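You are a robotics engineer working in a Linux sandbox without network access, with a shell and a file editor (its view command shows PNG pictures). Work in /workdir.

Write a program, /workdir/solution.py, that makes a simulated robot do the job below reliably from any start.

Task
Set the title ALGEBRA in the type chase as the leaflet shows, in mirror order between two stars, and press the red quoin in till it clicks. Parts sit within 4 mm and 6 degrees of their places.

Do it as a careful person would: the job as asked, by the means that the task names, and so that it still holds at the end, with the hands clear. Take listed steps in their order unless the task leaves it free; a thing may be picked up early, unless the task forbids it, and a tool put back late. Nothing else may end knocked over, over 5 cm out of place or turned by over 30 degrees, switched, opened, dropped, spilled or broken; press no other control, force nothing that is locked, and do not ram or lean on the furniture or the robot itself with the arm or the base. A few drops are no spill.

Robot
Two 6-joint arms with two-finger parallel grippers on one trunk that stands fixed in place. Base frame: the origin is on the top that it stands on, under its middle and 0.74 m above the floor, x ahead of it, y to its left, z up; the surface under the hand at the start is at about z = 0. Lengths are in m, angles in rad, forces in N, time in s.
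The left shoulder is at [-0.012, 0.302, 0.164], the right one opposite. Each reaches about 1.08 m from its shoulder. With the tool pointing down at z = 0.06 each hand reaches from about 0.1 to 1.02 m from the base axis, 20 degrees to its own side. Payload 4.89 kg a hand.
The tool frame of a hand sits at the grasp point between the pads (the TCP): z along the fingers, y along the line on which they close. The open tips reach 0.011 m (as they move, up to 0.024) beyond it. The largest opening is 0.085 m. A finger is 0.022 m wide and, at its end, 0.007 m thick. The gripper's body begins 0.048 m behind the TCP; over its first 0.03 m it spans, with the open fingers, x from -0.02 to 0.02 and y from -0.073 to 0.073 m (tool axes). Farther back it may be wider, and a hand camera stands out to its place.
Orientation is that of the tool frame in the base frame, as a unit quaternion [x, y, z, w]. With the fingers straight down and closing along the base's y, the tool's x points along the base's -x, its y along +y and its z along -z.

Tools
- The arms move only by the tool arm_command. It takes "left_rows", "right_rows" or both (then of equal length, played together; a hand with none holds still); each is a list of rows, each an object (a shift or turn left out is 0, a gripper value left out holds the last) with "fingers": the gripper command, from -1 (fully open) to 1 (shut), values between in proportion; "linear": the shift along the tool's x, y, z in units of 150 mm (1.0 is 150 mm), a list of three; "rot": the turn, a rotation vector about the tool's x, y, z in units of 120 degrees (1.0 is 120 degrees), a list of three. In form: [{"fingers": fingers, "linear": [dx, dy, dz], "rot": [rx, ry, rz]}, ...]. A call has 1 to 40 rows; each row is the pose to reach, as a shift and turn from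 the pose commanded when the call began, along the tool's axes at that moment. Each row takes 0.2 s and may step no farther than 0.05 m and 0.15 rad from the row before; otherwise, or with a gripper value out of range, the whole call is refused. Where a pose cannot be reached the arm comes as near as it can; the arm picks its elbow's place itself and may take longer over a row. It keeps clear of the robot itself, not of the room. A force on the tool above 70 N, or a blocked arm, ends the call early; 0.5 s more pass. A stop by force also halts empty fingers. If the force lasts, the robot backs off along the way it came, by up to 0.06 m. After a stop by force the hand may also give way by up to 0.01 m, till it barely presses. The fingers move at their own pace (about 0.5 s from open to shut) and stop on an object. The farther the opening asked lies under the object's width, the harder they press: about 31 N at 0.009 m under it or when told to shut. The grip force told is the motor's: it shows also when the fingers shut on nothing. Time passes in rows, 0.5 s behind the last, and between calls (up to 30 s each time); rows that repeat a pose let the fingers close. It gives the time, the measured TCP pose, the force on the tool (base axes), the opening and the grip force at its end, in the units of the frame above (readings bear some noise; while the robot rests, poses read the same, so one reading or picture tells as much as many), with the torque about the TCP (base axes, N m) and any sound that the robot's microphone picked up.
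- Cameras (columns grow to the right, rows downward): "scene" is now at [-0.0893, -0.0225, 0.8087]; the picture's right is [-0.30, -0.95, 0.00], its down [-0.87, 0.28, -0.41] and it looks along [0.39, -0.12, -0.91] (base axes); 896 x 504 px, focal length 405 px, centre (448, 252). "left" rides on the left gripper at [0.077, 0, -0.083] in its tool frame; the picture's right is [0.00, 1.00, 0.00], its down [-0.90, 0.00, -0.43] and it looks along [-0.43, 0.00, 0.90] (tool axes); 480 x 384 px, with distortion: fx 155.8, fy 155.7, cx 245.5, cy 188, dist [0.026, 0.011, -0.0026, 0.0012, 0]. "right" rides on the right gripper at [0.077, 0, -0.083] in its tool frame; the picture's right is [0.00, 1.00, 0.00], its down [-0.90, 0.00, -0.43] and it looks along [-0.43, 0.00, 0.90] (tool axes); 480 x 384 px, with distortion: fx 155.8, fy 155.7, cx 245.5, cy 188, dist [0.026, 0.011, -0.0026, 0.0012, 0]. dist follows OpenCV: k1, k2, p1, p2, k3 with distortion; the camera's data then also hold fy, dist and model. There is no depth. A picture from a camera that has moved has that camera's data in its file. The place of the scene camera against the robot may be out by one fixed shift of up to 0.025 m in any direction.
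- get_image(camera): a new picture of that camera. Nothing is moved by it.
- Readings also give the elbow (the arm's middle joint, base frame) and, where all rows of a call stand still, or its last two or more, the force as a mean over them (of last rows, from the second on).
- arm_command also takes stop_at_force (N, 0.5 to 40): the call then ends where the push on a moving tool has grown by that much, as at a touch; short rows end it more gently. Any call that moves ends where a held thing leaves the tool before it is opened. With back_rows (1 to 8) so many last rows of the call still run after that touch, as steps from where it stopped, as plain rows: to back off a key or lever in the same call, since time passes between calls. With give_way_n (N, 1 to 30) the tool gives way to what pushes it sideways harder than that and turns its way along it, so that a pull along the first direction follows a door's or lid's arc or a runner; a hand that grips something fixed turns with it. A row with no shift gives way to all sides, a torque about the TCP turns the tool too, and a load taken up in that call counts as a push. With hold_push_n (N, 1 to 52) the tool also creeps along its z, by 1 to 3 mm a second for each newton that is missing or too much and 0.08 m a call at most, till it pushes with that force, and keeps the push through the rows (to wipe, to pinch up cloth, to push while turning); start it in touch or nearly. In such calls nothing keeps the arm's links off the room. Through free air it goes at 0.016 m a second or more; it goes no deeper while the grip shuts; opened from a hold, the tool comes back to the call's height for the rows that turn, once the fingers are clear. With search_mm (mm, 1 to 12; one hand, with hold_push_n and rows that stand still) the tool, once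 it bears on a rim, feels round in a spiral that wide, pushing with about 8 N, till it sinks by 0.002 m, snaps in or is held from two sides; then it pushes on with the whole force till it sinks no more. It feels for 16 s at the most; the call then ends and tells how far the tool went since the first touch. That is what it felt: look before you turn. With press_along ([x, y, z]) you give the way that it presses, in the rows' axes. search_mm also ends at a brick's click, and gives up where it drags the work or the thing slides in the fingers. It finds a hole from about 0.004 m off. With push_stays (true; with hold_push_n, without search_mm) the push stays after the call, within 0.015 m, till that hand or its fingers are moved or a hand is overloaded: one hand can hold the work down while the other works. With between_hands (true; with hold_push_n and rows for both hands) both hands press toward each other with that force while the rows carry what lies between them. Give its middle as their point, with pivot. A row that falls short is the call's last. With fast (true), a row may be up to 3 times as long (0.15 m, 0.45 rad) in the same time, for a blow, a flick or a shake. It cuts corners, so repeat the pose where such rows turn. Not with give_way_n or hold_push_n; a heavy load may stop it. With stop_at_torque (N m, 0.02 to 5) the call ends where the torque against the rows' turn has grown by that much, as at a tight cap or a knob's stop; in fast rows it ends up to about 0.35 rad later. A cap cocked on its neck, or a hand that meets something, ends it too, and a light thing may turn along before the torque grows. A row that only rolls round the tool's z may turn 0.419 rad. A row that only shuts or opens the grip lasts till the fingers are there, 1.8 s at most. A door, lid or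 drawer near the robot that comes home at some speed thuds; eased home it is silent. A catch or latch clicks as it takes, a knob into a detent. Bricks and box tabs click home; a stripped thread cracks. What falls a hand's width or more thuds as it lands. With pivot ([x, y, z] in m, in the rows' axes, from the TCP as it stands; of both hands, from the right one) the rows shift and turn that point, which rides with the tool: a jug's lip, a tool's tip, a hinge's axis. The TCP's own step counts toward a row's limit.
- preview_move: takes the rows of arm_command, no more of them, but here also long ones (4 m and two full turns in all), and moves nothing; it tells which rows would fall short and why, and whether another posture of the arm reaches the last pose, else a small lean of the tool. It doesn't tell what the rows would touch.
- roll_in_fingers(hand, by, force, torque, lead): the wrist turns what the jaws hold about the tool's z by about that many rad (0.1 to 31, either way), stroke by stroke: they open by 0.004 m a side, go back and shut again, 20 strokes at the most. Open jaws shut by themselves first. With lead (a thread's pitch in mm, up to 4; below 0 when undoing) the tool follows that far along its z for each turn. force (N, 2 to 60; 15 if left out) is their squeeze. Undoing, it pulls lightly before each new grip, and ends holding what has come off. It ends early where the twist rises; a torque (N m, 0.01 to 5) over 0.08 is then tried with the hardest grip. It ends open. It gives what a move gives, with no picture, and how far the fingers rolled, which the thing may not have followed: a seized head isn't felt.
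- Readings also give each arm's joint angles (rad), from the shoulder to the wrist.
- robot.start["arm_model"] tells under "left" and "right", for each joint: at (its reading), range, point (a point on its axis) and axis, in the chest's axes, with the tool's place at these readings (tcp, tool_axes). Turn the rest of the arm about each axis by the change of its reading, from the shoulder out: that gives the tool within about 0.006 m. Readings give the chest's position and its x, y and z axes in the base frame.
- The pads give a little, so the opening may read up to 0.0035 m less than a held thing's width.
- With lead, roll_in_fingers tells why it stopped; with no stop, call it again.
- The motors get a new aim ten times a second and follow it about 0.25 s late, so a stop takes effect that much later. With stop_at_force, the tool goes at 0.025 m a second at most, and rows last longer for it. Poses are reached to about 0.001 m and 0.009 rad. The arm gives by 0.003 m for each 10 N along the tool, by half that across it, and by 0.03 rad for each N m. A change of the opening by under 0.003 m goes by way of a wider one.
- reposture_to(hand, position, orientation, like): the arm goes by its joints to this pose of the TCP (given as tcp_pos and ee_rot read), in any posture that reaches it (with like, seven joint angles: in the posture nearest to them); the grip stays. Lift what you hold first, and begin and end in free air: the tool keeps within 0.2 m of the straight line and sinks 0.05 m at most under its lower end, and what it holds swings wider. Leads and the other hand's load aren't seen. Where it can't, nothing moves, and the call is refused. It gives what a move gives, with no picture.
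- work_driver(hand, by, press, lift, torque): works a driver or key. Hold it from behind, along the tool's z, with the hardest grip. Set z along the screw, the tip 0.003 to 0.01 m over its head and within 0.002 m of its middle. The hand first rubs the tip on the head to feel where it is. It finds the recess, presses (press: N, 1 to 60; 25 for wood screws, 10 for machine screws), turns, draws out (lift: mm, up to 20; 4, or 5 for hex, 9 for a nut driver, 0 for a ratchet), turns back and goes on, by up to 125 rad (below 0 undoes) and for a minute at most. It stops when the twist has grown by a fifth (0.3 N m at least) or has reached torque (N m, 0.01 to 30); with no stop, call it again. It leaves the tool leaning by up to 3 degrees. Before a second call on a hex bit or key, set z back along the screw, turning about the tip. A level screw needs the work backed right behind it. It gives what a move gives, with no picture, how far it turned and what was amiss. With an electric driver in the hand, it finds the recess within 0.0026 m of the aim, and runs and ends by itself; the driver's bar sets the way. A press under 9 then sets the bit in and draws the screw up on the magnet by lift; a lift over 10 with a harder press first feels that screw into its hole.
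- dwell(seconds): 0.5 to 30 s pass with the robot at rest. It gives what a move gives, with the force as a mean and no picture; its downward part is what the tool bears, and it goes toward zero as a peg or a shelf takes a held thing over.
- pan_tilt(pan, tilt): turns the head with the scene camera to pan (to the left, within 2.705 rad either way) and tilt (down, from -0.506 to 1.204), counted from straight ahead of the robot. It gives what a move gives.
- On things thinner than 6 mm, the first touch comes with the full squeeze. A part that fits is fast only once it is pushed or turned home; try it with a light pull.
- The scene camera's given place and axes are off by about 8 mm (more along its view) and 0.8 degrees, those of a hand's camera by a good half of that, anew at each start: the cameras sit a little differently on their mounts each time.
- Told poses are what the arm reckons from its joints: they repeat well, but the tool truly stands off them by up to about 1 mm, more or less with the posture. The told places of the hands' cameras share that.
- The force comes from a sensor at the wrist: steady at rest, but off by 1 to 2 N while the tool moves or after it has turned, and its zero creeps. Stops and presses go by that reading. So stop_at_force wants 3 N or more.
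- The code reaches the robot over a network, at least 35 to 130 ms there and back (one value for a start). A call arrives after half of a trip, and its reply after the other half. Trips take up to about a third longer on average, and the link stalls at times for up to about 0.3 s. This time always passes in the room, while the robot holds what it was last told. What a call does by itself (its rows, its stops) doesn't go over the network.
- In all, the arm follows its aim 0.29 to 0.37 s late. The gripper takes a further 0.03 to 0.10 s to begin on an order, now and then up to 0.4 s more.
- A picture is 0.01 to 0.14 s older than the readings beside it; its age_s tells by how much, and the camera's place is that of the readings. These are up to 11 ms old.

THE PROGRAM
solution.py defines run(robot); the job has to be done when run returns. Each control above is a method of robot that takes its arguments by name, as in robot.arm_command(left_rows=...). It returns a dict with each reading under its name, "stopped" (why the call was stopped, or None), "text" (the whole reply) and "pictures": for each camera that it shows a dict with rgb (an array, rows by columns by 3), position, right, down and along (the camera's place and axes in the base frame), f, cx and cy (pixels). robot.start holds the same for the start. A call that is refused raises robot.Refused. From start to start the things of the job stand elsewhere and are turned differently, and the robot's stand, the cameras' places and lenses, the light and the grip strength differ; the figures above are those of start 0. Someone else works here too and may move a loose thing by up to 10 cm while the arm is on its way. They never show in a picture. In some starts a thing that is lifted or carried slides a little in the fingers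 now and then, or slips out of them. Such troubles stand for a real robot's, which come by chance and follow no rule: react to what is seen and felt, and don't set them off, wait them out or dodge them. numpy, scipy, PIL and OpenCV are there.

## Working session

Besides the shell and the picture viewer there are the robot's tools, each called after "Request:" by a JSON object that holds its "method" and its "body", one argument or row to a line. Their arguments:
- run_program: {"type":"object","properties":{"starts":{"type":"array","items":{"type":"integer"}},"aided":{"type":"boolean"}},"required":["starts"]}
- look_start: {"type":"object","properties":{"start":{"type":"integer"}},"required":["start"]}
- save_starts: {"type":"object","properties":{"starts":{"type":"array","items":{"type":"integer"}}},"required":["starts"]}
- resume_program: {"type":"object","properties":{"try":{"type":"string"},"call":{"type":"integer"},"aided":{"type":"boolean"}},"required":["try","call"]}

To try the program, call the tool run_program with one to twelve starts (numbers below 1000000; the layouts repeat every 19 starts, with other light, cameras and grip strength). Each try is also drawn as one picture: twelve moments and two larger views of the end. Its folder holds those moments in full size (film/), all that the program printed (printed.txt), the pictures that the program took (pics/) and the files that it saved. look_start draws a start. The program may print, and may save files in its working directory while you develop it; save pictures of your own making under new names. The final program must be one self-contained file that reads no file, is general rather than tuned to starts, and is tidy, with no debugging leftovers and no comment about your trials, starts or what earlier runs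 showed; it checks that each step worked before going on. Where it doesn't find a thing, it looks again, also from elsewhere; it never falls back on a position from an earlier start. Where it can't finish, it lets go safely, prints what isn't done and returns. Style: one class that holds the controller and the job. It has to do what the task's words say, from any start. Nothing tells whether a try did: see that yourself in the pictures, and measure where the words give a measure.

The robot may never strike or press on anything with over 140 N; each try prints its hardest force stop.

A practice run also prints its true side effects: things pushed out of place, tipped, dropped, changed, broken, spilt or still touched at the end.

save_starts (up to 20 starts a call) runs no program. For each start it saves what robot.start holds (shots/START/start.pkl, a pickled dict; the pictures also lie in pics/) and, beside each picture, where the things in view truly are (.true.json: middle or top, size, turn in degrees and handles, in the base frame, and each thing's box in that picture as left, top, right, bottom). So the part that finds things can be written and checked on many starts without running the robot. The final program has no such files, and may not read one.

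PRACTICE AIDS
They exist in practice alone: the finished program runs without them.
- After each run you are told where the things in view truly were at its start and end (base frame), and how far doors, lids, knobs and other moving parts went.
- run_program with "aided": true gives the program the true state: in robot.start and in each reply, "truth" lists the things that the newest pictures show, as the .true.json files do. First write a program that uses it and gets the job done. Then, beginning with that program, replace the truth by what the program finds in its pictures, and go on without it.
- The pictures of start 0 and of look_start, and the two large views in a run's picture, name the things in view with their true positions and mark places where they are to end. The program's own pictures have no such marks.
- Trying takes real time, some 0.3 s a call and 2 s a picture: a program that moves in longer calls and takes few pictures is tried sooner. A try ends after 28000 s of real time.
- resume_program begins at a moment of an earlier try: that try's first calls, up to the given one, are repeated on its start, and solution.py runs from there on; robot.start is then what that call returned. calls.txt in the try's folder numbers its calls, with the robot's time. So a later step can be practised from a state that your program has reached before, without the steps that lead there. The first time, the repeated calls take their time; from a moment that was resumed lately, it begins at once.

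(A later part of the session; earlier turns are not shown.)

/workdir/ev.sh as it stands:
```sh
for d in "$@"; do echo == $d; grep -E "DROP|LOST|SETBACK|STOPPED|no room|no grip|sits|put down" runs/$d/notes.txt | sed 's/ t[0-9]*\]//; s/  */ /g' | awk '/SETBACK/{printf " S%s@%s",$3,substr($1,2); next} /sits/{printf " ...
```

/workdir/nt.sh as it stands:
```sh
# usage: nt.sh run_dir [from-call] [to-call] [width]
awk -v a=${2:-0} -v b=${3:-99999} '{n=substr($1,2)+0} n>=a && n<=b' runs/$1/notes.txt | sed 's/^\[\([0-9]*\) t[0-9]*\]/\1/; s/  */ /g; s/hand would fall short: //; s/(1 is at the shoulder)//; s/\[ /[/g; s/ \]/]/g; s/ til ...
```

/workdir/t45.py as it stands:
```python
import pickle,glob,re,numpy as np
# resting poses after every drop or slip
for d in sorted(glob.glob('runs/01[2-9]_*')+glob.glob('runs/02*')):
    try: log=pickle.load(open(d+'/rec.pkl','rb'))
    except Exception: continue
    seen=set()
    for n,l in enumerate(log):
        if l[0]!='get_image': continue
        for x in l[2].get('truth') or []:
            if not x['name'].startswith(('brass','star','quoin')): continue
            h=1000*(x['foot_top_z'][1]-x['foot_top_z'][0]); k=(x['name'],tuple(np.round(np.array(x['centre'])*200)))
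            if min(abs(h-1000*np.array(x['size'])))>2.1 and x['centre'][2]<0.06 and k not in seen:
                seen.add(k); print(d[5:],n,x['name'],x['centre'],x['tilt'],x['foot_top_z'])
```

```bash
cd /workdir; sh ev.sh 020_start2 020_start13 020_start6; python t45.py | tail -8
```

```text
== 020_start2
 *+ A+ put put
238 DROP R far [428.57 -59.06 77.36] [ 32.4 191.48] | S1@239 put put R+ put B+
388 DROP E row [238.42 14.05 78.05] [-41.27 0.77] | S1@389 put E+ nogrip@471 S1@472 G+
532 DROP L spare [208.36 144.38 74.03] [-170.6 -28.97] | S1@533 put put L+
642 DROP A chase [252.28 8.04 76.44] [-35.38 14.54] | S1@643 put put A+ put *+
804 DROP Q row [240.56 -14.47 78.61] [-12.84 3.03] | S1@805 put
== 020_start13
 *+ A+
188 DROP R row [337.32 83.35 76.12] [-58.98 -0.14] | S1@189 put put R+ put
327 DROP B spare [308.97 199.02 74.64] [-174.99 -28.52] | S1@328 put B+ E+
428 DROP G chase [354.74 -57.09 76.03] [81.22 17.18] | S1@429 put
492 LOST None [437.9 -15.9 58.9] 0.00 | S2@492 put put G+
601 LOST L [249.9 245.3 89.9] 0.00 | S1@601 put
669 DROP L far [518.92 234.52 80.97] [-209.55 181.75] | S2@670 put L+ A+ S1@776 put
778 LOST * [261.1 -31.9 97.6] 0.00 | put put *+
904 DROP Q chase [336.01 88.6 79.86] [-63.92 -1.7 ] | S1@905 nogrip@955 S2@956 put
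== 020_start6
 *+ A+ put
218 DROP R far [ 520.81 -166.36 76.53] [189.15 182.6 ] | S1@219 put put S2@312 put R+
379 DROP B chase [309.19 47.51 77.7 ] [-25.01 -28.81] | S1@380 put B+
472 DROP E spare [ 387.55 -145.95 73.8 ] [168.68 49.52] | S1@473 S2@542 S3@623 nogrip@677 S4@678 put S5@861 put E+ G+ L+ A+
1022 DROP * row [337.81 35.42 74. ] [-10.79 0.76] | S1@1023 put *+
1108 DROP Q far [526. -39.04 82.33] [ 63.53 187.65] | S1@1109 put
016_start8 277 brass b letter [0.362, 0.071, 0.031] 61 [0.016, 0.045]
018_start0 348 brass g letter [0.471, -0.022, 0.018] 98 [0.002, 0.034]
019_start0 296 brass b letter [0.262, 0.077, 0.029] 74 [0.016, 0.043]
```

```bash
cd /workdir; f() { sh nt.sh $1 $2 $3 210 | grep -v -E " (track|enter|slid) " ; echo; }; f 020_start2 462 530 | head -20; f 020_start13 765 780; f 020_start13 930 957; f 020_start6 295 312; f 020_start6 498 862 | grep -E "true|SETBACK|PICK|no grip|put|trace.* [01]\.[4-9]" | grep -v -E "face.*\| [A-Z*] true" | head -50
```

```text
464 refit E 0.92 [0.52 1.22 -0.21] | true E off [-1. -0.6 0.5] yaw 0
464 sits E True [0.52 1.22 -0.]
465 PICK left G [116.76 64.8 2.21] (2.0, 0.0, 2.4, 7.0)
467 refit G 0.93 [0.07 -0.33 -0.07] | true G off [-0.8 0.5 0.5] yaw -1
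470 gripped 0.00 21.10 [0.11 -0.29 0.1]
471 no grip [0.11 -0.29 0.] None
472 SETBACK 1
497 refind 0.86 [-0. 1.5 0.]
500 line []
500 trace [153. 3.] 1.16
506 face [153. 3.] G 0.93 [149.81 5.7 35.] 124.53 | G true G off [-0.8 -0.7 0.5] yaw 0
507 PICK right G [149.81 5.7 2.17] (0.0, 0.0, 2.4, 7.0)
510 refit G 0.84 [-0.41 0.17 3.02] | true G off [-0.4 -0.9 0.5] yaw -3
513 gripped 21.20 21.10 [-0.24 -0.37 0.6]
517 refit G 0.91 [0.22 1.1 -1.04] | true G off [-0.3 -0.2 0.1] yaw 1
523 refit G 0.91 [-0.28 0.09 0.3] | true G off [-0.3 -0.6 0.5] yaw -0
523 sits G True [-0.28 0.09 0.01]
524 PICK right L [376.94 5.78 2.94] (0.0, 0.0, 4.85, 7.0)
527 refit L 0.71 [-0.08 1.02 4.06] | true L off [-0.9 -0.8 0.5] yaw -4
530 gripped 21.20 21.10 [-0.15 -0.21 -0.5]
766 nick -1 0.91 0.40
767 PICK right * [440.05 -86.6 2.59] (0.0, 0.0, 5.8, 7.0)
769 refit * 0.82 [0.01 -0.64 -2.34] | true * off [-0.1 0.2 0.5] yaw 2
772 gripped 21.10 21.10 [-0.16 0.39 -0.3]
776 refit * 0.85 [-0.06 4.23 -0.43] | true * off [-0.2 -4. -5.5] yaw 1 tilt 2
776 SETBACK 1
777 put down [257.5 -36.5 12.]
778 LOST * [261.1 -31.9 97.6] 0.00
778 STOPPED stopped in row 25 (right hand): the held thing left the tool; the commanded pose is now the measured one

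930 refind 0.82 [0. 0. 0.]
933 line [array([337.69, 98.08]), array([338.04, -32.72])]
939 face [337.86 32.68] E 0.64 [335.47 28.22 53.] 269.71
939 boxes 0.46 [13 21 34]@43 0.51 [13 21 34]@30 0.79 [23 17 21]@45 0.84 [23 21 16]@32 | None true E off [2.7 0. -23.4] yaw 180
939 trace [573.5 317.5] 0.53
946 face [573.5 317.5] * 0.45 [585.55 329.51 23.] 229.26
946 boxes 0.17 [13 21 34]@3 0.18 [23 17 21]@0
947 PICK left None [334.27 30.96 1.57] (1.0, 0.0, 0.0, 7.0, 10.5)
951 refit None [0.93 0.65 0.41] [0.03 -0.1 0.92] | true E off [2.7 0.1 -23.4] yaw 179
954 gripped 0.00 23.00 [-0.1 0.05 0.42]
955 no grip [-0.1 -0.05 0.42] None
956 SETBACK 2

295 put at [0.49 -0.19 -0.83]
303 face [466.41 -216.98] R 0.87 [467.01 -216.86 35.] 180.15 | R true R off [-0. -0.1 0.5] yaw -0
304 PICK right R [467.01 -216.86 3.14] (2.0, 0.0, 3.5, 7.0)
306 refit R 0.87 [0.24 0.16 -0.55] | true R off [-0.2 -0.3 0.5] yaw 0
309 gripped 21.10 21.10 [0.75 0.18 -0.6]
312 refit R 0.44 [-0.21 -5.89 3.02] | true R off [-0. -0.2 -0.2] yaw 0
312 SETBACK 2

542 SETBACK 2
623 SETBACK 3
670 boxes 0.83 [34 21 13]@20 0.57 [34 21 13]@33 0.43 [23 21 13]@20 0.32 [23 21 13]@30 | Q true E off [46.8 -87.1 24.] yaw 82
671 PICK right Q [337.24 -55.95 4.74] (1.0, 0.3, 0.0, 7.0, 6.0)
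673 refit Q [0.71 0.96 0.93] [0.09 0.05 -0.27] | true E off [46.7 -87.1 24.] yaw 82
677 no grip [0.88 0.25 4.95] None
678 SETBACK 4
706 trace [380.71 -146.61] 0.94
713 boxes 0.32 [13 21 34]@16 0.54 [23 21 16]@16 | None true P off [-1. -0.3 4.] yaw -89
713 trace [246. 147.98] 0.94
720 trace [452.68 305.08] 0.84
726 trace [477.5 32.97] 0.73
732 trace [318.21 195.67] 0.62
738 trace [316.45 -206.33] 0.60
745 boxes 1.13 [13 21 34]@16 0.34 [21 17 23]@17 | Q true Q off [-0. -1. -0.] yaw 1
745 trace [406.23 -256.72] 0.60
844 PICK right None [382. -146.65 -0.05] (2.0, -0.6, 2.5, 7.0)
846 refit None [0.27 0.37 0.77 0.36] [-0.62 5.27 4.89] | true E off [-4.4 0.4 27.] yaw -3
851 put down [446.76 -136.9 12.]
853 put at [-0.03 -0.35 0.79]
861 SETBACK 5
```

```bash
cd /workdir && wc -l core.py dev.py stress.py && sed -n 1,480p core.py
```

```text
 1419 core.py
   45 dev.py
   25 stress.py
 1489 total
"""Set ALGEBRA between two stars in the type chase and press the quoin home.

Lengths are in mm and angles in rad. A pose is (position, rotation matrix) and a frame is
(x, y, angle). In the frames of the board and the chase, u runs to the robot's right and v away
from it. A part is a box on a level surface; an upright sort has x along its width and y towards
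the top of its letter, and a lying one whose face has been found has x out of that face.
"""
from copy import deepcopy
from functools import cache
from itertools import islice, product
from types import SimpleNamespace

import cv2
import numpy as np
from numpy.lib.stride_tricks import sliding_window_view
from scipy.ndimage import binary_erosion, map_coordinates
from scipy.optimize import least_squares
from scipy.spatial.transform import Rotation

STAR, QUOIN = "*", "Q"
LINE = "*ARBEGLA*Q"  # from the robot's left to its right, as on the leaflet
SPARES = "FP"
BODY, SORT_HEIGHT, QUOIN_HEIGHT, QUOIN_STEM = 21.1, 23.0, 34.0, 18.0
WIDTH = {STAR: 12.4, "A": 18.0, "R": 17.0, "B": 16.4, "E": 15.5, "G": 19.2, "L": 14.3,
         "F": 14.0, "P": 15.0, QUOIN: 13.9}
# Shapes: three sizes, and at which end (1 or -1) of the longest the quoin has its red head.
FALLEN_SHAPES = [(23, BODY, 13, 0), (23, BODY, 16, 0), (23, BODY, 19, 0), (23, 13, BODY, 0),
                 (23, 17, BODY, 0), (BODY, 13, 23, 0), (BODY, 17, 23, 0)]
QUOIN_SHAPES = [(WIDTH[QUOIN], BODY, QUOIN_HEIGHT, 1), (BODY, WIDTH[QUOIN], QUOIN_HEIGHT, -1),
                (QUOIN_HEIGHT, BODY, WIDTH[QUOIN], 1), (QUOIN_HEIGHT, WIDTH[QUOIN], BODY, 1)]
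# The mirrored letters as they show on the faces: outlines and holes in tenths of a mm.
GLYPHS = {
    STAR: ["0,53 10,24 37,37 24,10 53,0 24,-10 37,-37 10,-24 0,-53 -10,-24 -37,-37 -24,-10 -53,0 "
           "-24,10 -37,37 -10,24"],
    "A": ["-18,85 -64,-58 -79,-73 -79,-85 -14,-85 -12,-74 -24,-62 -14,-31 34,-31 46,-62 32,-72 "
          "33,-85 79,-85 79,-73 66,-62 18,85", "10,40 29,-10 -8,-10"],
    "R": ["73,85 -8,85 -32,77 -46,65 -52,48 -52,23 -30,-15 -56,-62 -73,-73 -73,-84 -26,-84 12,-17 "
          "22,-19 22,-62 6,-72 6,-84 73,-84 73,-74 58,-63 58,64 73,74",
          "22,66 22,5 -4,7 -16,30 -12,55 4,66"],
    "B": ["70,85 -22,85 -44,76 -59,58 -60,34 -46,8 -64,-8 -72,-32 -68,-54 -48,-79 -20,-86 71,-86 "
          "71,-74 54,-63 54,63 70,74", "14,-6 14,-66 -16,-64 -28,-50 -26,-18 -12,-6",
          "13,66 13,14 -8,18 -18,34 -16,56 -2,66"],
    "E": ["-57,85 -57,39 -43,41 -34,65 10,65 10,14 -14,12 -26,28 -37,28 -37,-26 -26,-26 -16,-10 "
          "10,-10 10,-66 -42,-64 -52,-35 -67,-35 -63,-85 67,-85 67,-74 50,-62 50,62 67,74 67,85"],
    "G": ["-64,76 -64,34 -51,34 -40,61 4,66 20,60 36,38 40,-14 28,-50 14,-62 -26,-65 -28,-26 "
          "-11,-17 -11,-6 -85,-6 -85,-16 -70,-30 -68,-72 -38,-84 16,-86 40,-78 64,-62 84,-26 86,8 "
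          "80,36 62,62 40,78 8,86 -26,84"],
    "L": ["-7,85 -7,74 10,63 10,-66 -37,-64 -49,-32 -64,-32 -60,-85 63,-85 63,-75 46,-61 46,62 "
          "63,74 63,85"],
    "F": ["-61,85 -61,38 -47,40 -38,65 6,65 6,8 -14,6 -26,24 -37,24 -37,-33 -25,-33 -13,-16 6,-16 "
          "6,-62 -15,-74 -15,-85 62,-85 62,-74 45,-61 45,62 62,74 62,85"],
    "P": ["64,85 -15,85 -48,73 -63,48 -64,22 -58,4 -34,-17 8,-22 8,-64 -14,-72 -14,-84 63,-84 "
          "63,-74 47,-61 47,63 64,74", "8,66 8,-1 -15,3 -24,29 -20,55 -4,66"],
}

# Rectangles (u from, u to, v from, v to) of the chase and the board, and heights over the table.
CHASE, SLOT = (-101.5, 101.5, -39.7, 39.7), (-79.6, 79.6, -10.9, 10.9)
LABEL, RED_MARK = (-45.4, 45.4, -33.8, -20.1), (83.7, 96.4, -11.4, 11.4)
BOARD, TRAYS = (-340, 340, -150, 150), [(-315, -135, -82, 62), (135, 315, -82, 62)]
LEAFLET, LEAFLET_ZONE = (-218, 218, -4, 200), (-330, 330, 160, 400)  # in its own and the board's frame
LEAFLET_SLOPE, LEAFLET_Z = 2, 275
WORK_AREA = (-480, 480, -230, 250)
ROOM = (-685, 750, -600, 385)  # the arms stay within it, clear of the walls
BOARD_Z, TRAY_Z, RIM_Z, SLOT_Z, CHASE_Z = 12, 16, 22, 20, 30
LINE_Z = SLOT_Z + SORT_HEIGHT
CLEAR_Z = 62  # nothing on the board reaches this high

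SIDE = {"left": 1, "right": -1}
SHOULDER_Z, UPPER_ARM, FOREARM, WRIST_LINK, ARM_OFFSET = 164, 425, 392, 100, 134
TIP, FINGER_WIDTH, WRIST = 24, 22, 242  # WRIST is how far the wrist lies behind the TCP
CAMERA = np.array([77.0, 0.0, -83.0])
OPEN, SHUT, GRIP_DEPTH = 35, 0, 10.5
MARGIN = 2.5  # the fingers keep this far from things
HOVER = 44  # the hand takes a last look at a part from this far behind its grip
# Grips (turn, lean, shift, spare) from which a lying part can be set down with its x up.
UPENDING_GRIPS = [(turn, lean, 2.5, spare) for spare in (7, 4)
                  for turn, lean in ((2, -0.6), (2, -0.7), (0, 0.95))]
DOWN = np.diag([-1.0, 1.0, -1.0])
UP = np.array([0.0, 0.0, 1.0])

FACE_STEP, FACE_HALF, FACE_TURNS = 0.8, 16, np.arange(30) * np.pi / 15
CORNERS = np.array(list(product((-1, 1), repeat=3)))
EDGES = np.array([(i, j) for i in range(8) for j in range(i) if CORNERS[i] @ CORNERS[j] == 1])
NORMALS = np.vstack([np.eye(3), -np.eye(3)])
EDGE_FACES = (CORNERS[EDGES].mean(1) @ NORMALS.T > 0.9).astype(int)
FACE_MIDDLES = (NORMALS @ CORNERS.T > 0) / 4


def wrap(angle, period=2 * np.pi):
    return (angle + period / 2) % period - period / 2


def rotation(vector):
    return Rotation.from_rotvec(vector).as_matrix()


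def yawed(angle):
    return rotation([0, 0, angle])


def pitched(angle):
    return rotation([0, angle, 0])


def heading(angle):
    return np.array([np.cos(angle), np.sin(angle), 0.0])


def level(angle):
    """The two axes of a level plane that is turned by the angle."""
    return yawed(angle).T[:2]


def grid(rows, columns):
    return np.stack(np.meshgrid(rows, columns, indexing="ij"), -1)


def at_height(xy, z):
    return np.concatenate([xy, np.full(xy.shape[:-1] + (1,), float(z))], -1)


def to_world(frame, uv, z):
    return at_height(np.asarray(uv) @ yawed(frame[2])[:2, :2].T + frame[:2], z)


def to_frame(frame, points):
    return (points[..., :2] - frame[:2]) @ yawed(frame[2])[:2, :2]


def inside(uv, rectangle, margin=0):
    u0, u1, v0, v1 = rectangle
    u, v = uv[..., 0], uv[..., 1]
    return (u > u0 - margin) & (u < u1 + margin) & (v > v0 - margin) & (v < v1 + margin)


def blur(image, sigma):
    return cv2.GaussianBlur(image, (0, 0), sigma)


def project(view, points):
    """The pixels at which points show in a view."""
    q = (points - view.position) @ view.axes.T
    x, y = np.moveaxis(q[..., :2] / np.maximum(q[..., 2:], 1e-3), -1, 0)
    k1, k2, p1, p2, k3 = view.distortion
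    r = np.minimum(x * x + y * y, 5)
    gain = 1 + r * (k1 + r * (k2 + r * k3))
    bent = [x * gain + 2 * p1 * x * y + p2 * (r + 2 * x * x),
            y * gain + 2 * p2 * x * y + p1 * (r + 2 * y * y)]
    return np.stack(bent, -1) * view.focal + view.centre


def sample(image, pixels, order=1):
    return map_coordinates(image, [pixels[..., 1], pixels[..., 0]], order=order, mode="nearest")


def sample_colours(image, pixels):
    flat = pixels.reshape(len(pixels), -1, 2).astype(np.float32)
    colours = cv2.remap(image, flat, None, cv2.INTER_LINEAR, borderMode=cv2.BORDER_REPLICATE)
    return colours.reshape(*pixels.shape[:-1], 3)


def shade(view):
    return np.log(view.rgb[..., :2].mean(-1, dtype=float) + 25)


def paleness(rgb):
    return rgb[..., 2] / (rgb[..., 0] + 20)


def remounted(view, mount):
    """The view with its camera shifted and turned on its mount."""
    return SimpleNamespace(**{**vars(view), "position": view.position + mount[:3] @ view.axes,
                              "axes": rotation(mount[3:]).T @ view.axes})


def visible(view, points):
    """Which points lie in the picture and are not hidden by the camera's own fingers."""
    pixels = project(view, points)
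    seen = ((pixels > 3) & (pixels < 2 * view.centre - 12)).all(-1)
    seen &= (points - view.position) @ view.axes[2] > 0
    if view.tool is None:
        return seen
    tcp, axes = view.tool
    eye, rays = (view.position - tcp) @ axes, (points - view.position) @ axes
    share = (eye[0] - FINGER_WIDTH / 2 - 2) / np.maximum(-rays[..., 0], 1e-6)
    y, z = np.moveaxis(eye[1:] + share[..., None] * rays[..., 1:], -1, 0)
    between = (abs(y) < view.gap / 2 - 3) & (z > -20)
    return seen & ((share > 1) | (z > view.reach + 3) | between)


def without_shading(values, basis, noise=0.0):
    values = values - basis @ (basis.T @ values)
    return values / np.sqrt(values @ values + len(values) * noise ** 2)


def face_model(kind):
    """Turned templates of a face for searching, and a fine one for fitting."""
    image = np.zeros((401, 401), np.float32)
    outlines = [np.array([p.split(",") for p in line.split()], np.int32) for line in GLYPHS[kind]]
    cv2.fillPoly(image, [outline + 200 for outline in outlines], 1)
    half = (WIDTH[kind] / 2 - 0.8, BODY / 2 - 1.0)
    steps = np.arange(-FACE_HALF, FACE_HALF + 1) * FACE_STEP
    xy = np.array([grid(steps, steps).reshape(-1, 2) @ yawed(a)[:2, :2] for a in FACE_TURNS])
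    masks = (abs(xy) < half).all(-1).astype(np.float32)
    turned = sample(blur(image, 7), 10 * xy + 200)
    turned = masks * (turned - (turned * masks).sum(1, keepdims=True) / masks.sum(1, keepdims=True))
    turned /= np.linalg.norm(turned, axis=1, keepdims=True)
    xy = grid(*[np.arange(-18, 19) * 0.6] * 2).reshape(-1, 2)
    xy = xy[(abs(xy) < half).all(-1)]
    powers = [xy[:, 0] ** i * xy[:, 1] ** j for i in range(3) for j in range(3 - i)]
    basis = np.linalg.qr(np.array(powers).T)[0]
    fine = without_shading(sample(blur(image, 5.5), 10 * xy + 200), basis)
    return SimpleNamespace(turned=turned.T, masks=masks.T, xy=xy, basis=basis, fine=fine)


def box_scores(view, image, base, boxes):
    """How well boxes (x, y, yaw, lift over the base, shape) fit the edges in the image.

    The image holds the colour sought, the brightness and the hue. Of the quoin only the head
    counts, which has no face towards the stem.
    """
    cos, sin, size, lift = np.cos(boxes[:, 2:3]), np.sin(boxes[:, 2:3]), boxes[:, 4:7], abs(boxes[:, 3])
    offset = (size == QUOIN_HEIGHT) * boxes[:, 7:] * QUOIN_STEM / 2
    middle, half = np.c_[boxes[:, :2], base + lift + size[:, 2] / 2], size / 2 - abs(offset)
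    x, y, z = np.moveaxis(CORNERS * half[:, None] + offset[:, None], -1, 0)
    corners = project(view, middle[:, None] + np.stack([cos * x - sin * y, sin * x + cos * y, z], -1))
    x, y, z = np.hsplit(view.position - middle, 3)
    eye = np.c_[cos * x + sin * y, cos * y - sin * x, z] - offset
    facing = (eye @ NORMALS.T > np.tile(half, 2)) & (offset @ NORMALS.T >= 0)
    faces_seen, on_top = facing @ EDGE_FACES.T, facing[:, 2:3] * EDGE_FACES[:, 2]
    start, end = corners[:, EDGES[:, 0]], corners[:, EDGES[:, 1]]
    length = np.linalg.norm(end - start, axis=-1) + 1e-6
    middles = FACE_MIDDLES @ corners
    inner = np.where(on_top[..., None], middles[:, 2:3], (EDGE_FACES * facing[:, None]) @ middles)
    out = (end - start)[..., ::-1] * [1, -1] / length[..., None]
    out *= np.sign((out * (start - inner) + 1e-6).sum(-1, keepdims=True))
    on = start[:, :, None] + (end - start)[:, :, None] * np.linspace(0.1, 0.9, 5)[:, None]
    step = sample_colours(image, on - out[:, :, None]) - sample_colours(image, on + out[:, :, None])
    colour, brightness, hue = np.moveaxis(np.tanh(step).mean(2), -1, 0)
    outline = faces_seen == 1
    gain = colour * (0.4 * outline + 0.5 * on_top) + 0.2 * (abs(brightness) + abs(hue)) * (faces_seen > 0)
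    return (length * gain).sum(1) / (length * outline).sum(1).mean() - 0.006 * lift


def fit_box(views, xy, shapes, base, reach):
    """The brass or red part near xy that fits the views best, with its score in each of them."""
    red, images = shapes[0][3] != 0, []
    for view in views:
        r, g, b = np.moveaxis(blur(view.rgb, 0.7), -1, 0)
        colour = np.maximum(r - 1.45 * g, 0) / (r + 60) if red else (1.5 * g - 0.5 * r - b) / (g + b + 100)
        images.append(np.dstack([colour / 0.08, np.log(r + g + 50) / 0.15, np.log((g + 20) / (r + 20)) / 0.05]))

    def scores(boxes):
        return np.array([box_scores(view, image, base, boxes) for view, image in zip(views, images)])

    shifts = np.arange(-reach, reach + 0.1, 2.0)
    boxes = np.array([(xy[0] + x, xy[1] + y, turn * np.pi / 12, 0, *shape)
                      for x, y, turn, shape in product(shifts, shifts, range(12 + 12 * red), shapes)])
    random = np.random.default_rng(0)
    for spread in (1, 1, 0.5, 0.25, 0.12):
        boxes = np.repeat(boxes[np.argsort(-scores(boxes).sum(0))[:12]], 40, 0)
        boxes[1:, :4] += random.normal(size=(len(boxes) - 1, 4)) * [1, 1, 0.12, 2] * spread
    final = scores(boxes)
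    best = final.sum(0).argmax()
    box = boxes[best]
    return final[:, best], make_part(QUOIN if red else None, box[:3], box[4:7], base + abs(box[3]), box[7])


def match_plan(picture_at, plan, half, around, reach, turns, step):
    """The frame in which a plan (rectangles with their tones) best fits a picture from above."""
    uv = grid(np.arange(-half[0], half[0] + 1, step), np.arange(-half[1], half[1] + 1, step))
    drawing = np.zeros(uv.shape[:2], np.float32)
    for rectangle, tone in plan:
        drawing[inside(uv, rectangle)] = tone
    uv = grid(*[np.arange(-h - reach, h + reach + 1, step) for h in half])
    best = (-1, None)
    for turn in turns:
        frame = np.r_[around[:2], turn]
        picture = picture_at(to_world(frame, uv, 0)[..., :2]).astype(np.float32)
        _, score, _, (j, i) = cv2.minMaxLoc(cv2.matchTemplate(picture, drawing, cv2.TM_CCOEFF_NORMED))
        if score > best[0]:
            best = (score, np.r_[to_world(frame, np.array([i, j]) * step - reach, 0)[:2], turn])
    return best


def chase_edges(view, frame, reach):
    """Rays to the edges of the chase's top, label and red mark, with the u or v they should hit."""
    r, g, _ = np.moveaxis(np.log(blur(view.rgb, 0.5) + 40), -1, 0)
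    eye, offsets, rows = to_frame(frame, view.position), np.arange(-reach, reach + 0.01, 0.1), []
    for shape, (rectangle, image) in enumerate(((CHASE, -r - g), (LABEL, r + g), (RED_MARK, 2 * (r - g)))):
        for side, place in enumerate(rectangle):
            axis, out = side // 2, side % 2 * 2 - 1
            if rectangle is CHASE and out * (eye[axis] - place) > 0:
                continue
            low, high = rectangle[2 - 2 * axis:4 - 2 * axis]
            uv = grid(np.linspace(low + 2, high - 2, max(5, int((high - low) / 4))), place + out * offsets)
            points = to_world(frame, uv if axis else uv[..., ::-1], CHASE_Z)
            profile = sample(image, project(view, points), order=3)
            drop = profile[:, :-8] - profile[:, 8:]
            best = drop.argmax(1)
            good = (best > 0) & (best < drop.shape[1] - 1) & (drop.max(1) > 0.16)
            for i in np.flatnonzero(good & visible(view, points).all(1)):
                ray = view.axes @ (points[i, best[i] + 4] - view.position)
                rows.append([*ray, axis, place, out, shape])
    return np.array(rows).reshape(-1, 7)


def edge_errors(view, edges, frame, swell):
    """How far the edges miss the chase in this frame; blur swells each shape a little."""
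    rays = edges[:, :3] @ view.axes
    uv = to_frame(frame, view.position + rays * (CHASE_Z - view.position[2]) / rays[:, 2:])
    across = np.where(edges[:, 3] > 0, uv[:, 1], uv[:, 0])
    return across - edges[:, 4] - edges[:, 5] * swell[edges[:, 6].astype(int)]


@cache
def hand_spheres(gap):
    """The hand as spheres (x, y, z, radius) in its tool frame."""
    outline = [*product((-5.5, 0, 5.5), (0, 3.5, 7), [TIP]), *product((-11, 11), (0, 7), range(TIP, -13, -3))]
    fingers = [(x, side * (gap / 2 + y), z, 0) for (x, y, z), side in product(outline, (-1, 1))]
    knuckles = [(x, side * (gap / 2 + y), z, 12) for x, (y, z), side in
                product((-8, 8), ((8, -26), (16, -42)), (-1, 1))]
    palm = [(0, y, -68, 22) for y in (-52, -26, 0, 26, 52)]
    wrist = [(0, 0, -120, 45), (0, 0, -170, 45), (0, 0, -WRIST, 65)]
    return np.array(fingers + knuckles + palm + wrist + [(*CAMERA, 20), (50, 0, -95, 18)])


def backed(pose, by):
    """The pose drawn back along the fingers."""
    return pose[0] - by * pose[1][:, 2], pose[1]


def make_part(kind, frame, size, base, head=0):
    """A part as first seen: a sort's kind is known only if it stands upright."""
    upright = head > 0 and size[2] == QUOIN_HEIGHT if kind == QUOIN else kind is not None
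    return SimpleNamespace(kind=kind, frame=np.array(frame, float), size=np.array(size, float), base=base,
                           head=head, upright=upright, faced=kind == QUOIN, views=[])


def shows_face(part):
    return part.upright and part.kind != QUOIN


def middle_of(part):
    return np.r_[part.frame[:2], part.base + part.size[2] / 2]


def distance(part, xy):
    return np.linalg.norm(part.frame[:2] - xy)


def top_of(part):
    return np.r_[part.frame[:2], part.base + part.size[2]]


class Typesetter:
    def __init__(self, robot):
        self.robot, self.state = robot, robot.start
        chest = 1000 * np.array(robot.start["chest position"])
        self.base = {hand: (chest + 1000 * np.array(robot.start["arm_model"][hand]["point"][0]))[:2]
                     for hand in SIDE}
        self.hand = "left"  # the hand at work; the other one is parked
        self.mount = {hand: np.zeros(6) for hand in SIDE}
        self.white = {}
        self.faces = {kind: face_model(kind) for kind in GLYPHS}
        self.chase = self.board = self.leaflet = self.load = None
        self.loose, self.seated = [], []
        self.blanks = []  # places where a search or a grip came to nothing
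        self.last_held = np.zeros(2)  # where a part was last reached for or held
        self.setbacks = 0  # since the line last grew; each one varies the next attempt
        self.random = np.random.default_rng(0)
        self.homes = {}  # the spare sorts as they were first seen
        self.dropped = False

    def note(self, *words):
        pass

    # ---- The arms and the room

    def pose(self, hand=None):
        hand = hand or self.hand
        return (1000 * np.array(self.state[hand + "_tcp_pos"]),
                Rotation.from_quat(self.state[hand + "_ee_rot"]).as_matrix())

    def gap(self):
        return 1000 * self.state[self.hand + "_finger_gap"]

    def arm_plane(self, hand, wrist):
        """The bearing of the plane in which the arm bends, and the wrist's reach along it."""
        x, y = wrist[:2] - self.base[hand]
        reach = np.sqrt(max(x * x + y * y - ARM_OFFSET ** 2, 1))
        return np.arctan2(y, x) + SIDE[hand] * np.arctan2(ARM_OFFSET, reach), reach

    def posture(self, hand, pose):
        """The wrist's position, and the pitch, tilt and roll of its three joints."""
        wrist = pose[0] - WRIST * pose[1][:, 2]
        turn = yawed(-self.arm_plane(hand, wrist)[0]) @ pose[1] @ DOWN
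        return np.r_[wrist, Rotation.from_matrix(turn).as_euler("YXZ")]

    def pose_of(self, hand, posture):
        turn = Rotation.from_euler("YXZ", posture[3:]).as_matrix()
        axes = yawed(self.arm_plane(hand, posture)[0]) @ turn @ DOWN
        return posture[:3] + WRIST * axes[:, 2], axes

    def spheres(self, hand, pose):
        """The middles and radii of spheres round the elbow (two), the wrist (three) and the hand."""
        posture = self.posture(hand, pose)
        bearing, reach = self.arm_plane(hand, posture)
        joint = np.array([reach, 0, posture[2] - SHOULDER_Z]) - WRIST_LINK * pitched(posture[3])[:, 0]
        span = np.linalg.norm(joint)
        cosine = (UPPER_ARM ** 2 + span ** 2 - FOREARM ** 2) / (2 * UPPER_ARM * span)
        elbow = pitched(-np.arccos(np.clip(cosine, -1, 1))) @ joint * UPPER_ARM / span
        inward = np.array([0, -SIDE[hand] * ARM_OFFSET, 0])
        arm = np.array([elbow, elbow + inward, (elbow + 2 * joint) / 3, joint, joint + inward])
        arm = arm @ yawed(bearing).T + np.r_[self.base[hand], SHOULDER_Z]
        tool = hand_spheres(OPEN)
        return np.vstack([arm, pose[0] + tool[:, :3] @ pose[1].T]), np.r_[70, 70, 45, 54, 54, tool[:, 3]]

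    def is_cramped(self, hand, pose, margin):
        """Whether the arm is folded so far that the hand nears its shoulder or the elbow a wall."""
        points, radii = self.spheres(hand, pose)
        bearing = self.arm_plane(hand, self.posture(hand, pose))[0]
        x, y, z = ((points[3:] - np.r_[self.base[hand], SHOULDER_Z]) @ yawed(bearing)).T
        shoulder = np.linalg.norm([x, y + SIDE[hand] * np.clip(-SIDE[hand] * y, 0, 143), z], axis=0)
        column = np.linalg.norm([x, y, np.maximum(z - 23, 0)], axis=0)
        if (np.minimum(shoulder, column) - radii[3:]).min() < 81 + margin:
            return True
        return self.board is not None and not inside(to_frame(self.board, points[:2]), ROOM, -70 - margin).all()

    def suits_arm(self, hand, pose):
        """Whether the arm can take this pose within its joints' ranges, clear of itself and the room."""
        posture = self.posture(hand, pose)
        other = self.base["right" if hand == "left" else "left"]
        if not (150 < self.arm_plane(hand, posture)[1] < 820 and abs(posture[5]) < 2.9
                and min(np.linalg.norm(point[:2] - other) for point in (pose[0], posture)) > 270):
            return False
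        points, radii = (values[2:5] for values in self.spheres(hand, pose))
        return (inside(to_frame(self.board, np.vstack([points, posture[:3]])), ROOM, -65).all()
                and (points[:, 2] - radii > np.maximum(self.surface(points, radii), CLEAR_Z)).all()
                and not self.is_cramped(hand, pose, 10))

    def surface(self, points, margin=0):
        """The height of the table, board, trays, leaflet and chase within margin of the points."""
        z = np.zeros(points.shape[:-1])
        if self.board is not None:
            uv = to_frame(self.board, points)
            z = np.where(inside(uv, BOARD, margin), BOARD_Z, z)
            for tray in TRAYS:
                z = np.where(inside(uv, tray, margin), RIM_Z, z)
                z = np.where(inside(uv, tray, -5 - margin), TRAY_Z, z)
            frame, outline = self.leaflet or (self.board, LEAFLET_ZONE)
            uv = to_frame(frame, points)
            slope = np.minimum(LEAFLET_SLOPE * (uv[..., 1] + margin - outline[2]), LEAFLET_Z)
            z = np.where(inside(uv, outline, margin), np.maximum(z, slope), z)
        if self.chase is not None:
            uv = to_frame(self.chase, points)
            z = np.where(inside(uv, CHASE, margin), np.maximum(z, CHASE_Z), z)
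            z = np.where(inside(uv, SLOT, -margin), SLOT_Z, z)
        return z

    def skyline(self, points, margin, but=None):
        """Like surface, with the parts that stand on it."""
        z = self.surface(points, margin)
        for part in self.loose + self.seated:
            if part is not but:
                x, y = part.size[:2] / 2
                near = inside(to_frame(part.frame, points), (-x, x, -y, y), margin)
                z = np.where(near, np.maximum(z, top_of(part)[2]), z)
        return z

    def headroom(self, pose, gap, but=None, margin=MARGIN):
        """How far the hand could sink from this pose before it meets something."""
        spheres = hand_spheres(round(gap))
        points, radii = pose[0] + spheres[:, :3] @ pose[1].T, spheres[:, 3]
        return (points[:, 2] - radii - self.skyline(points, radii + margin, but)).min()

    def lifted(self, pose):
        """The pose, raised till the arm, the hand and its load pass over everything."""
        points, radii = self.spheres(self.hand, pose)
        if self.load:
```

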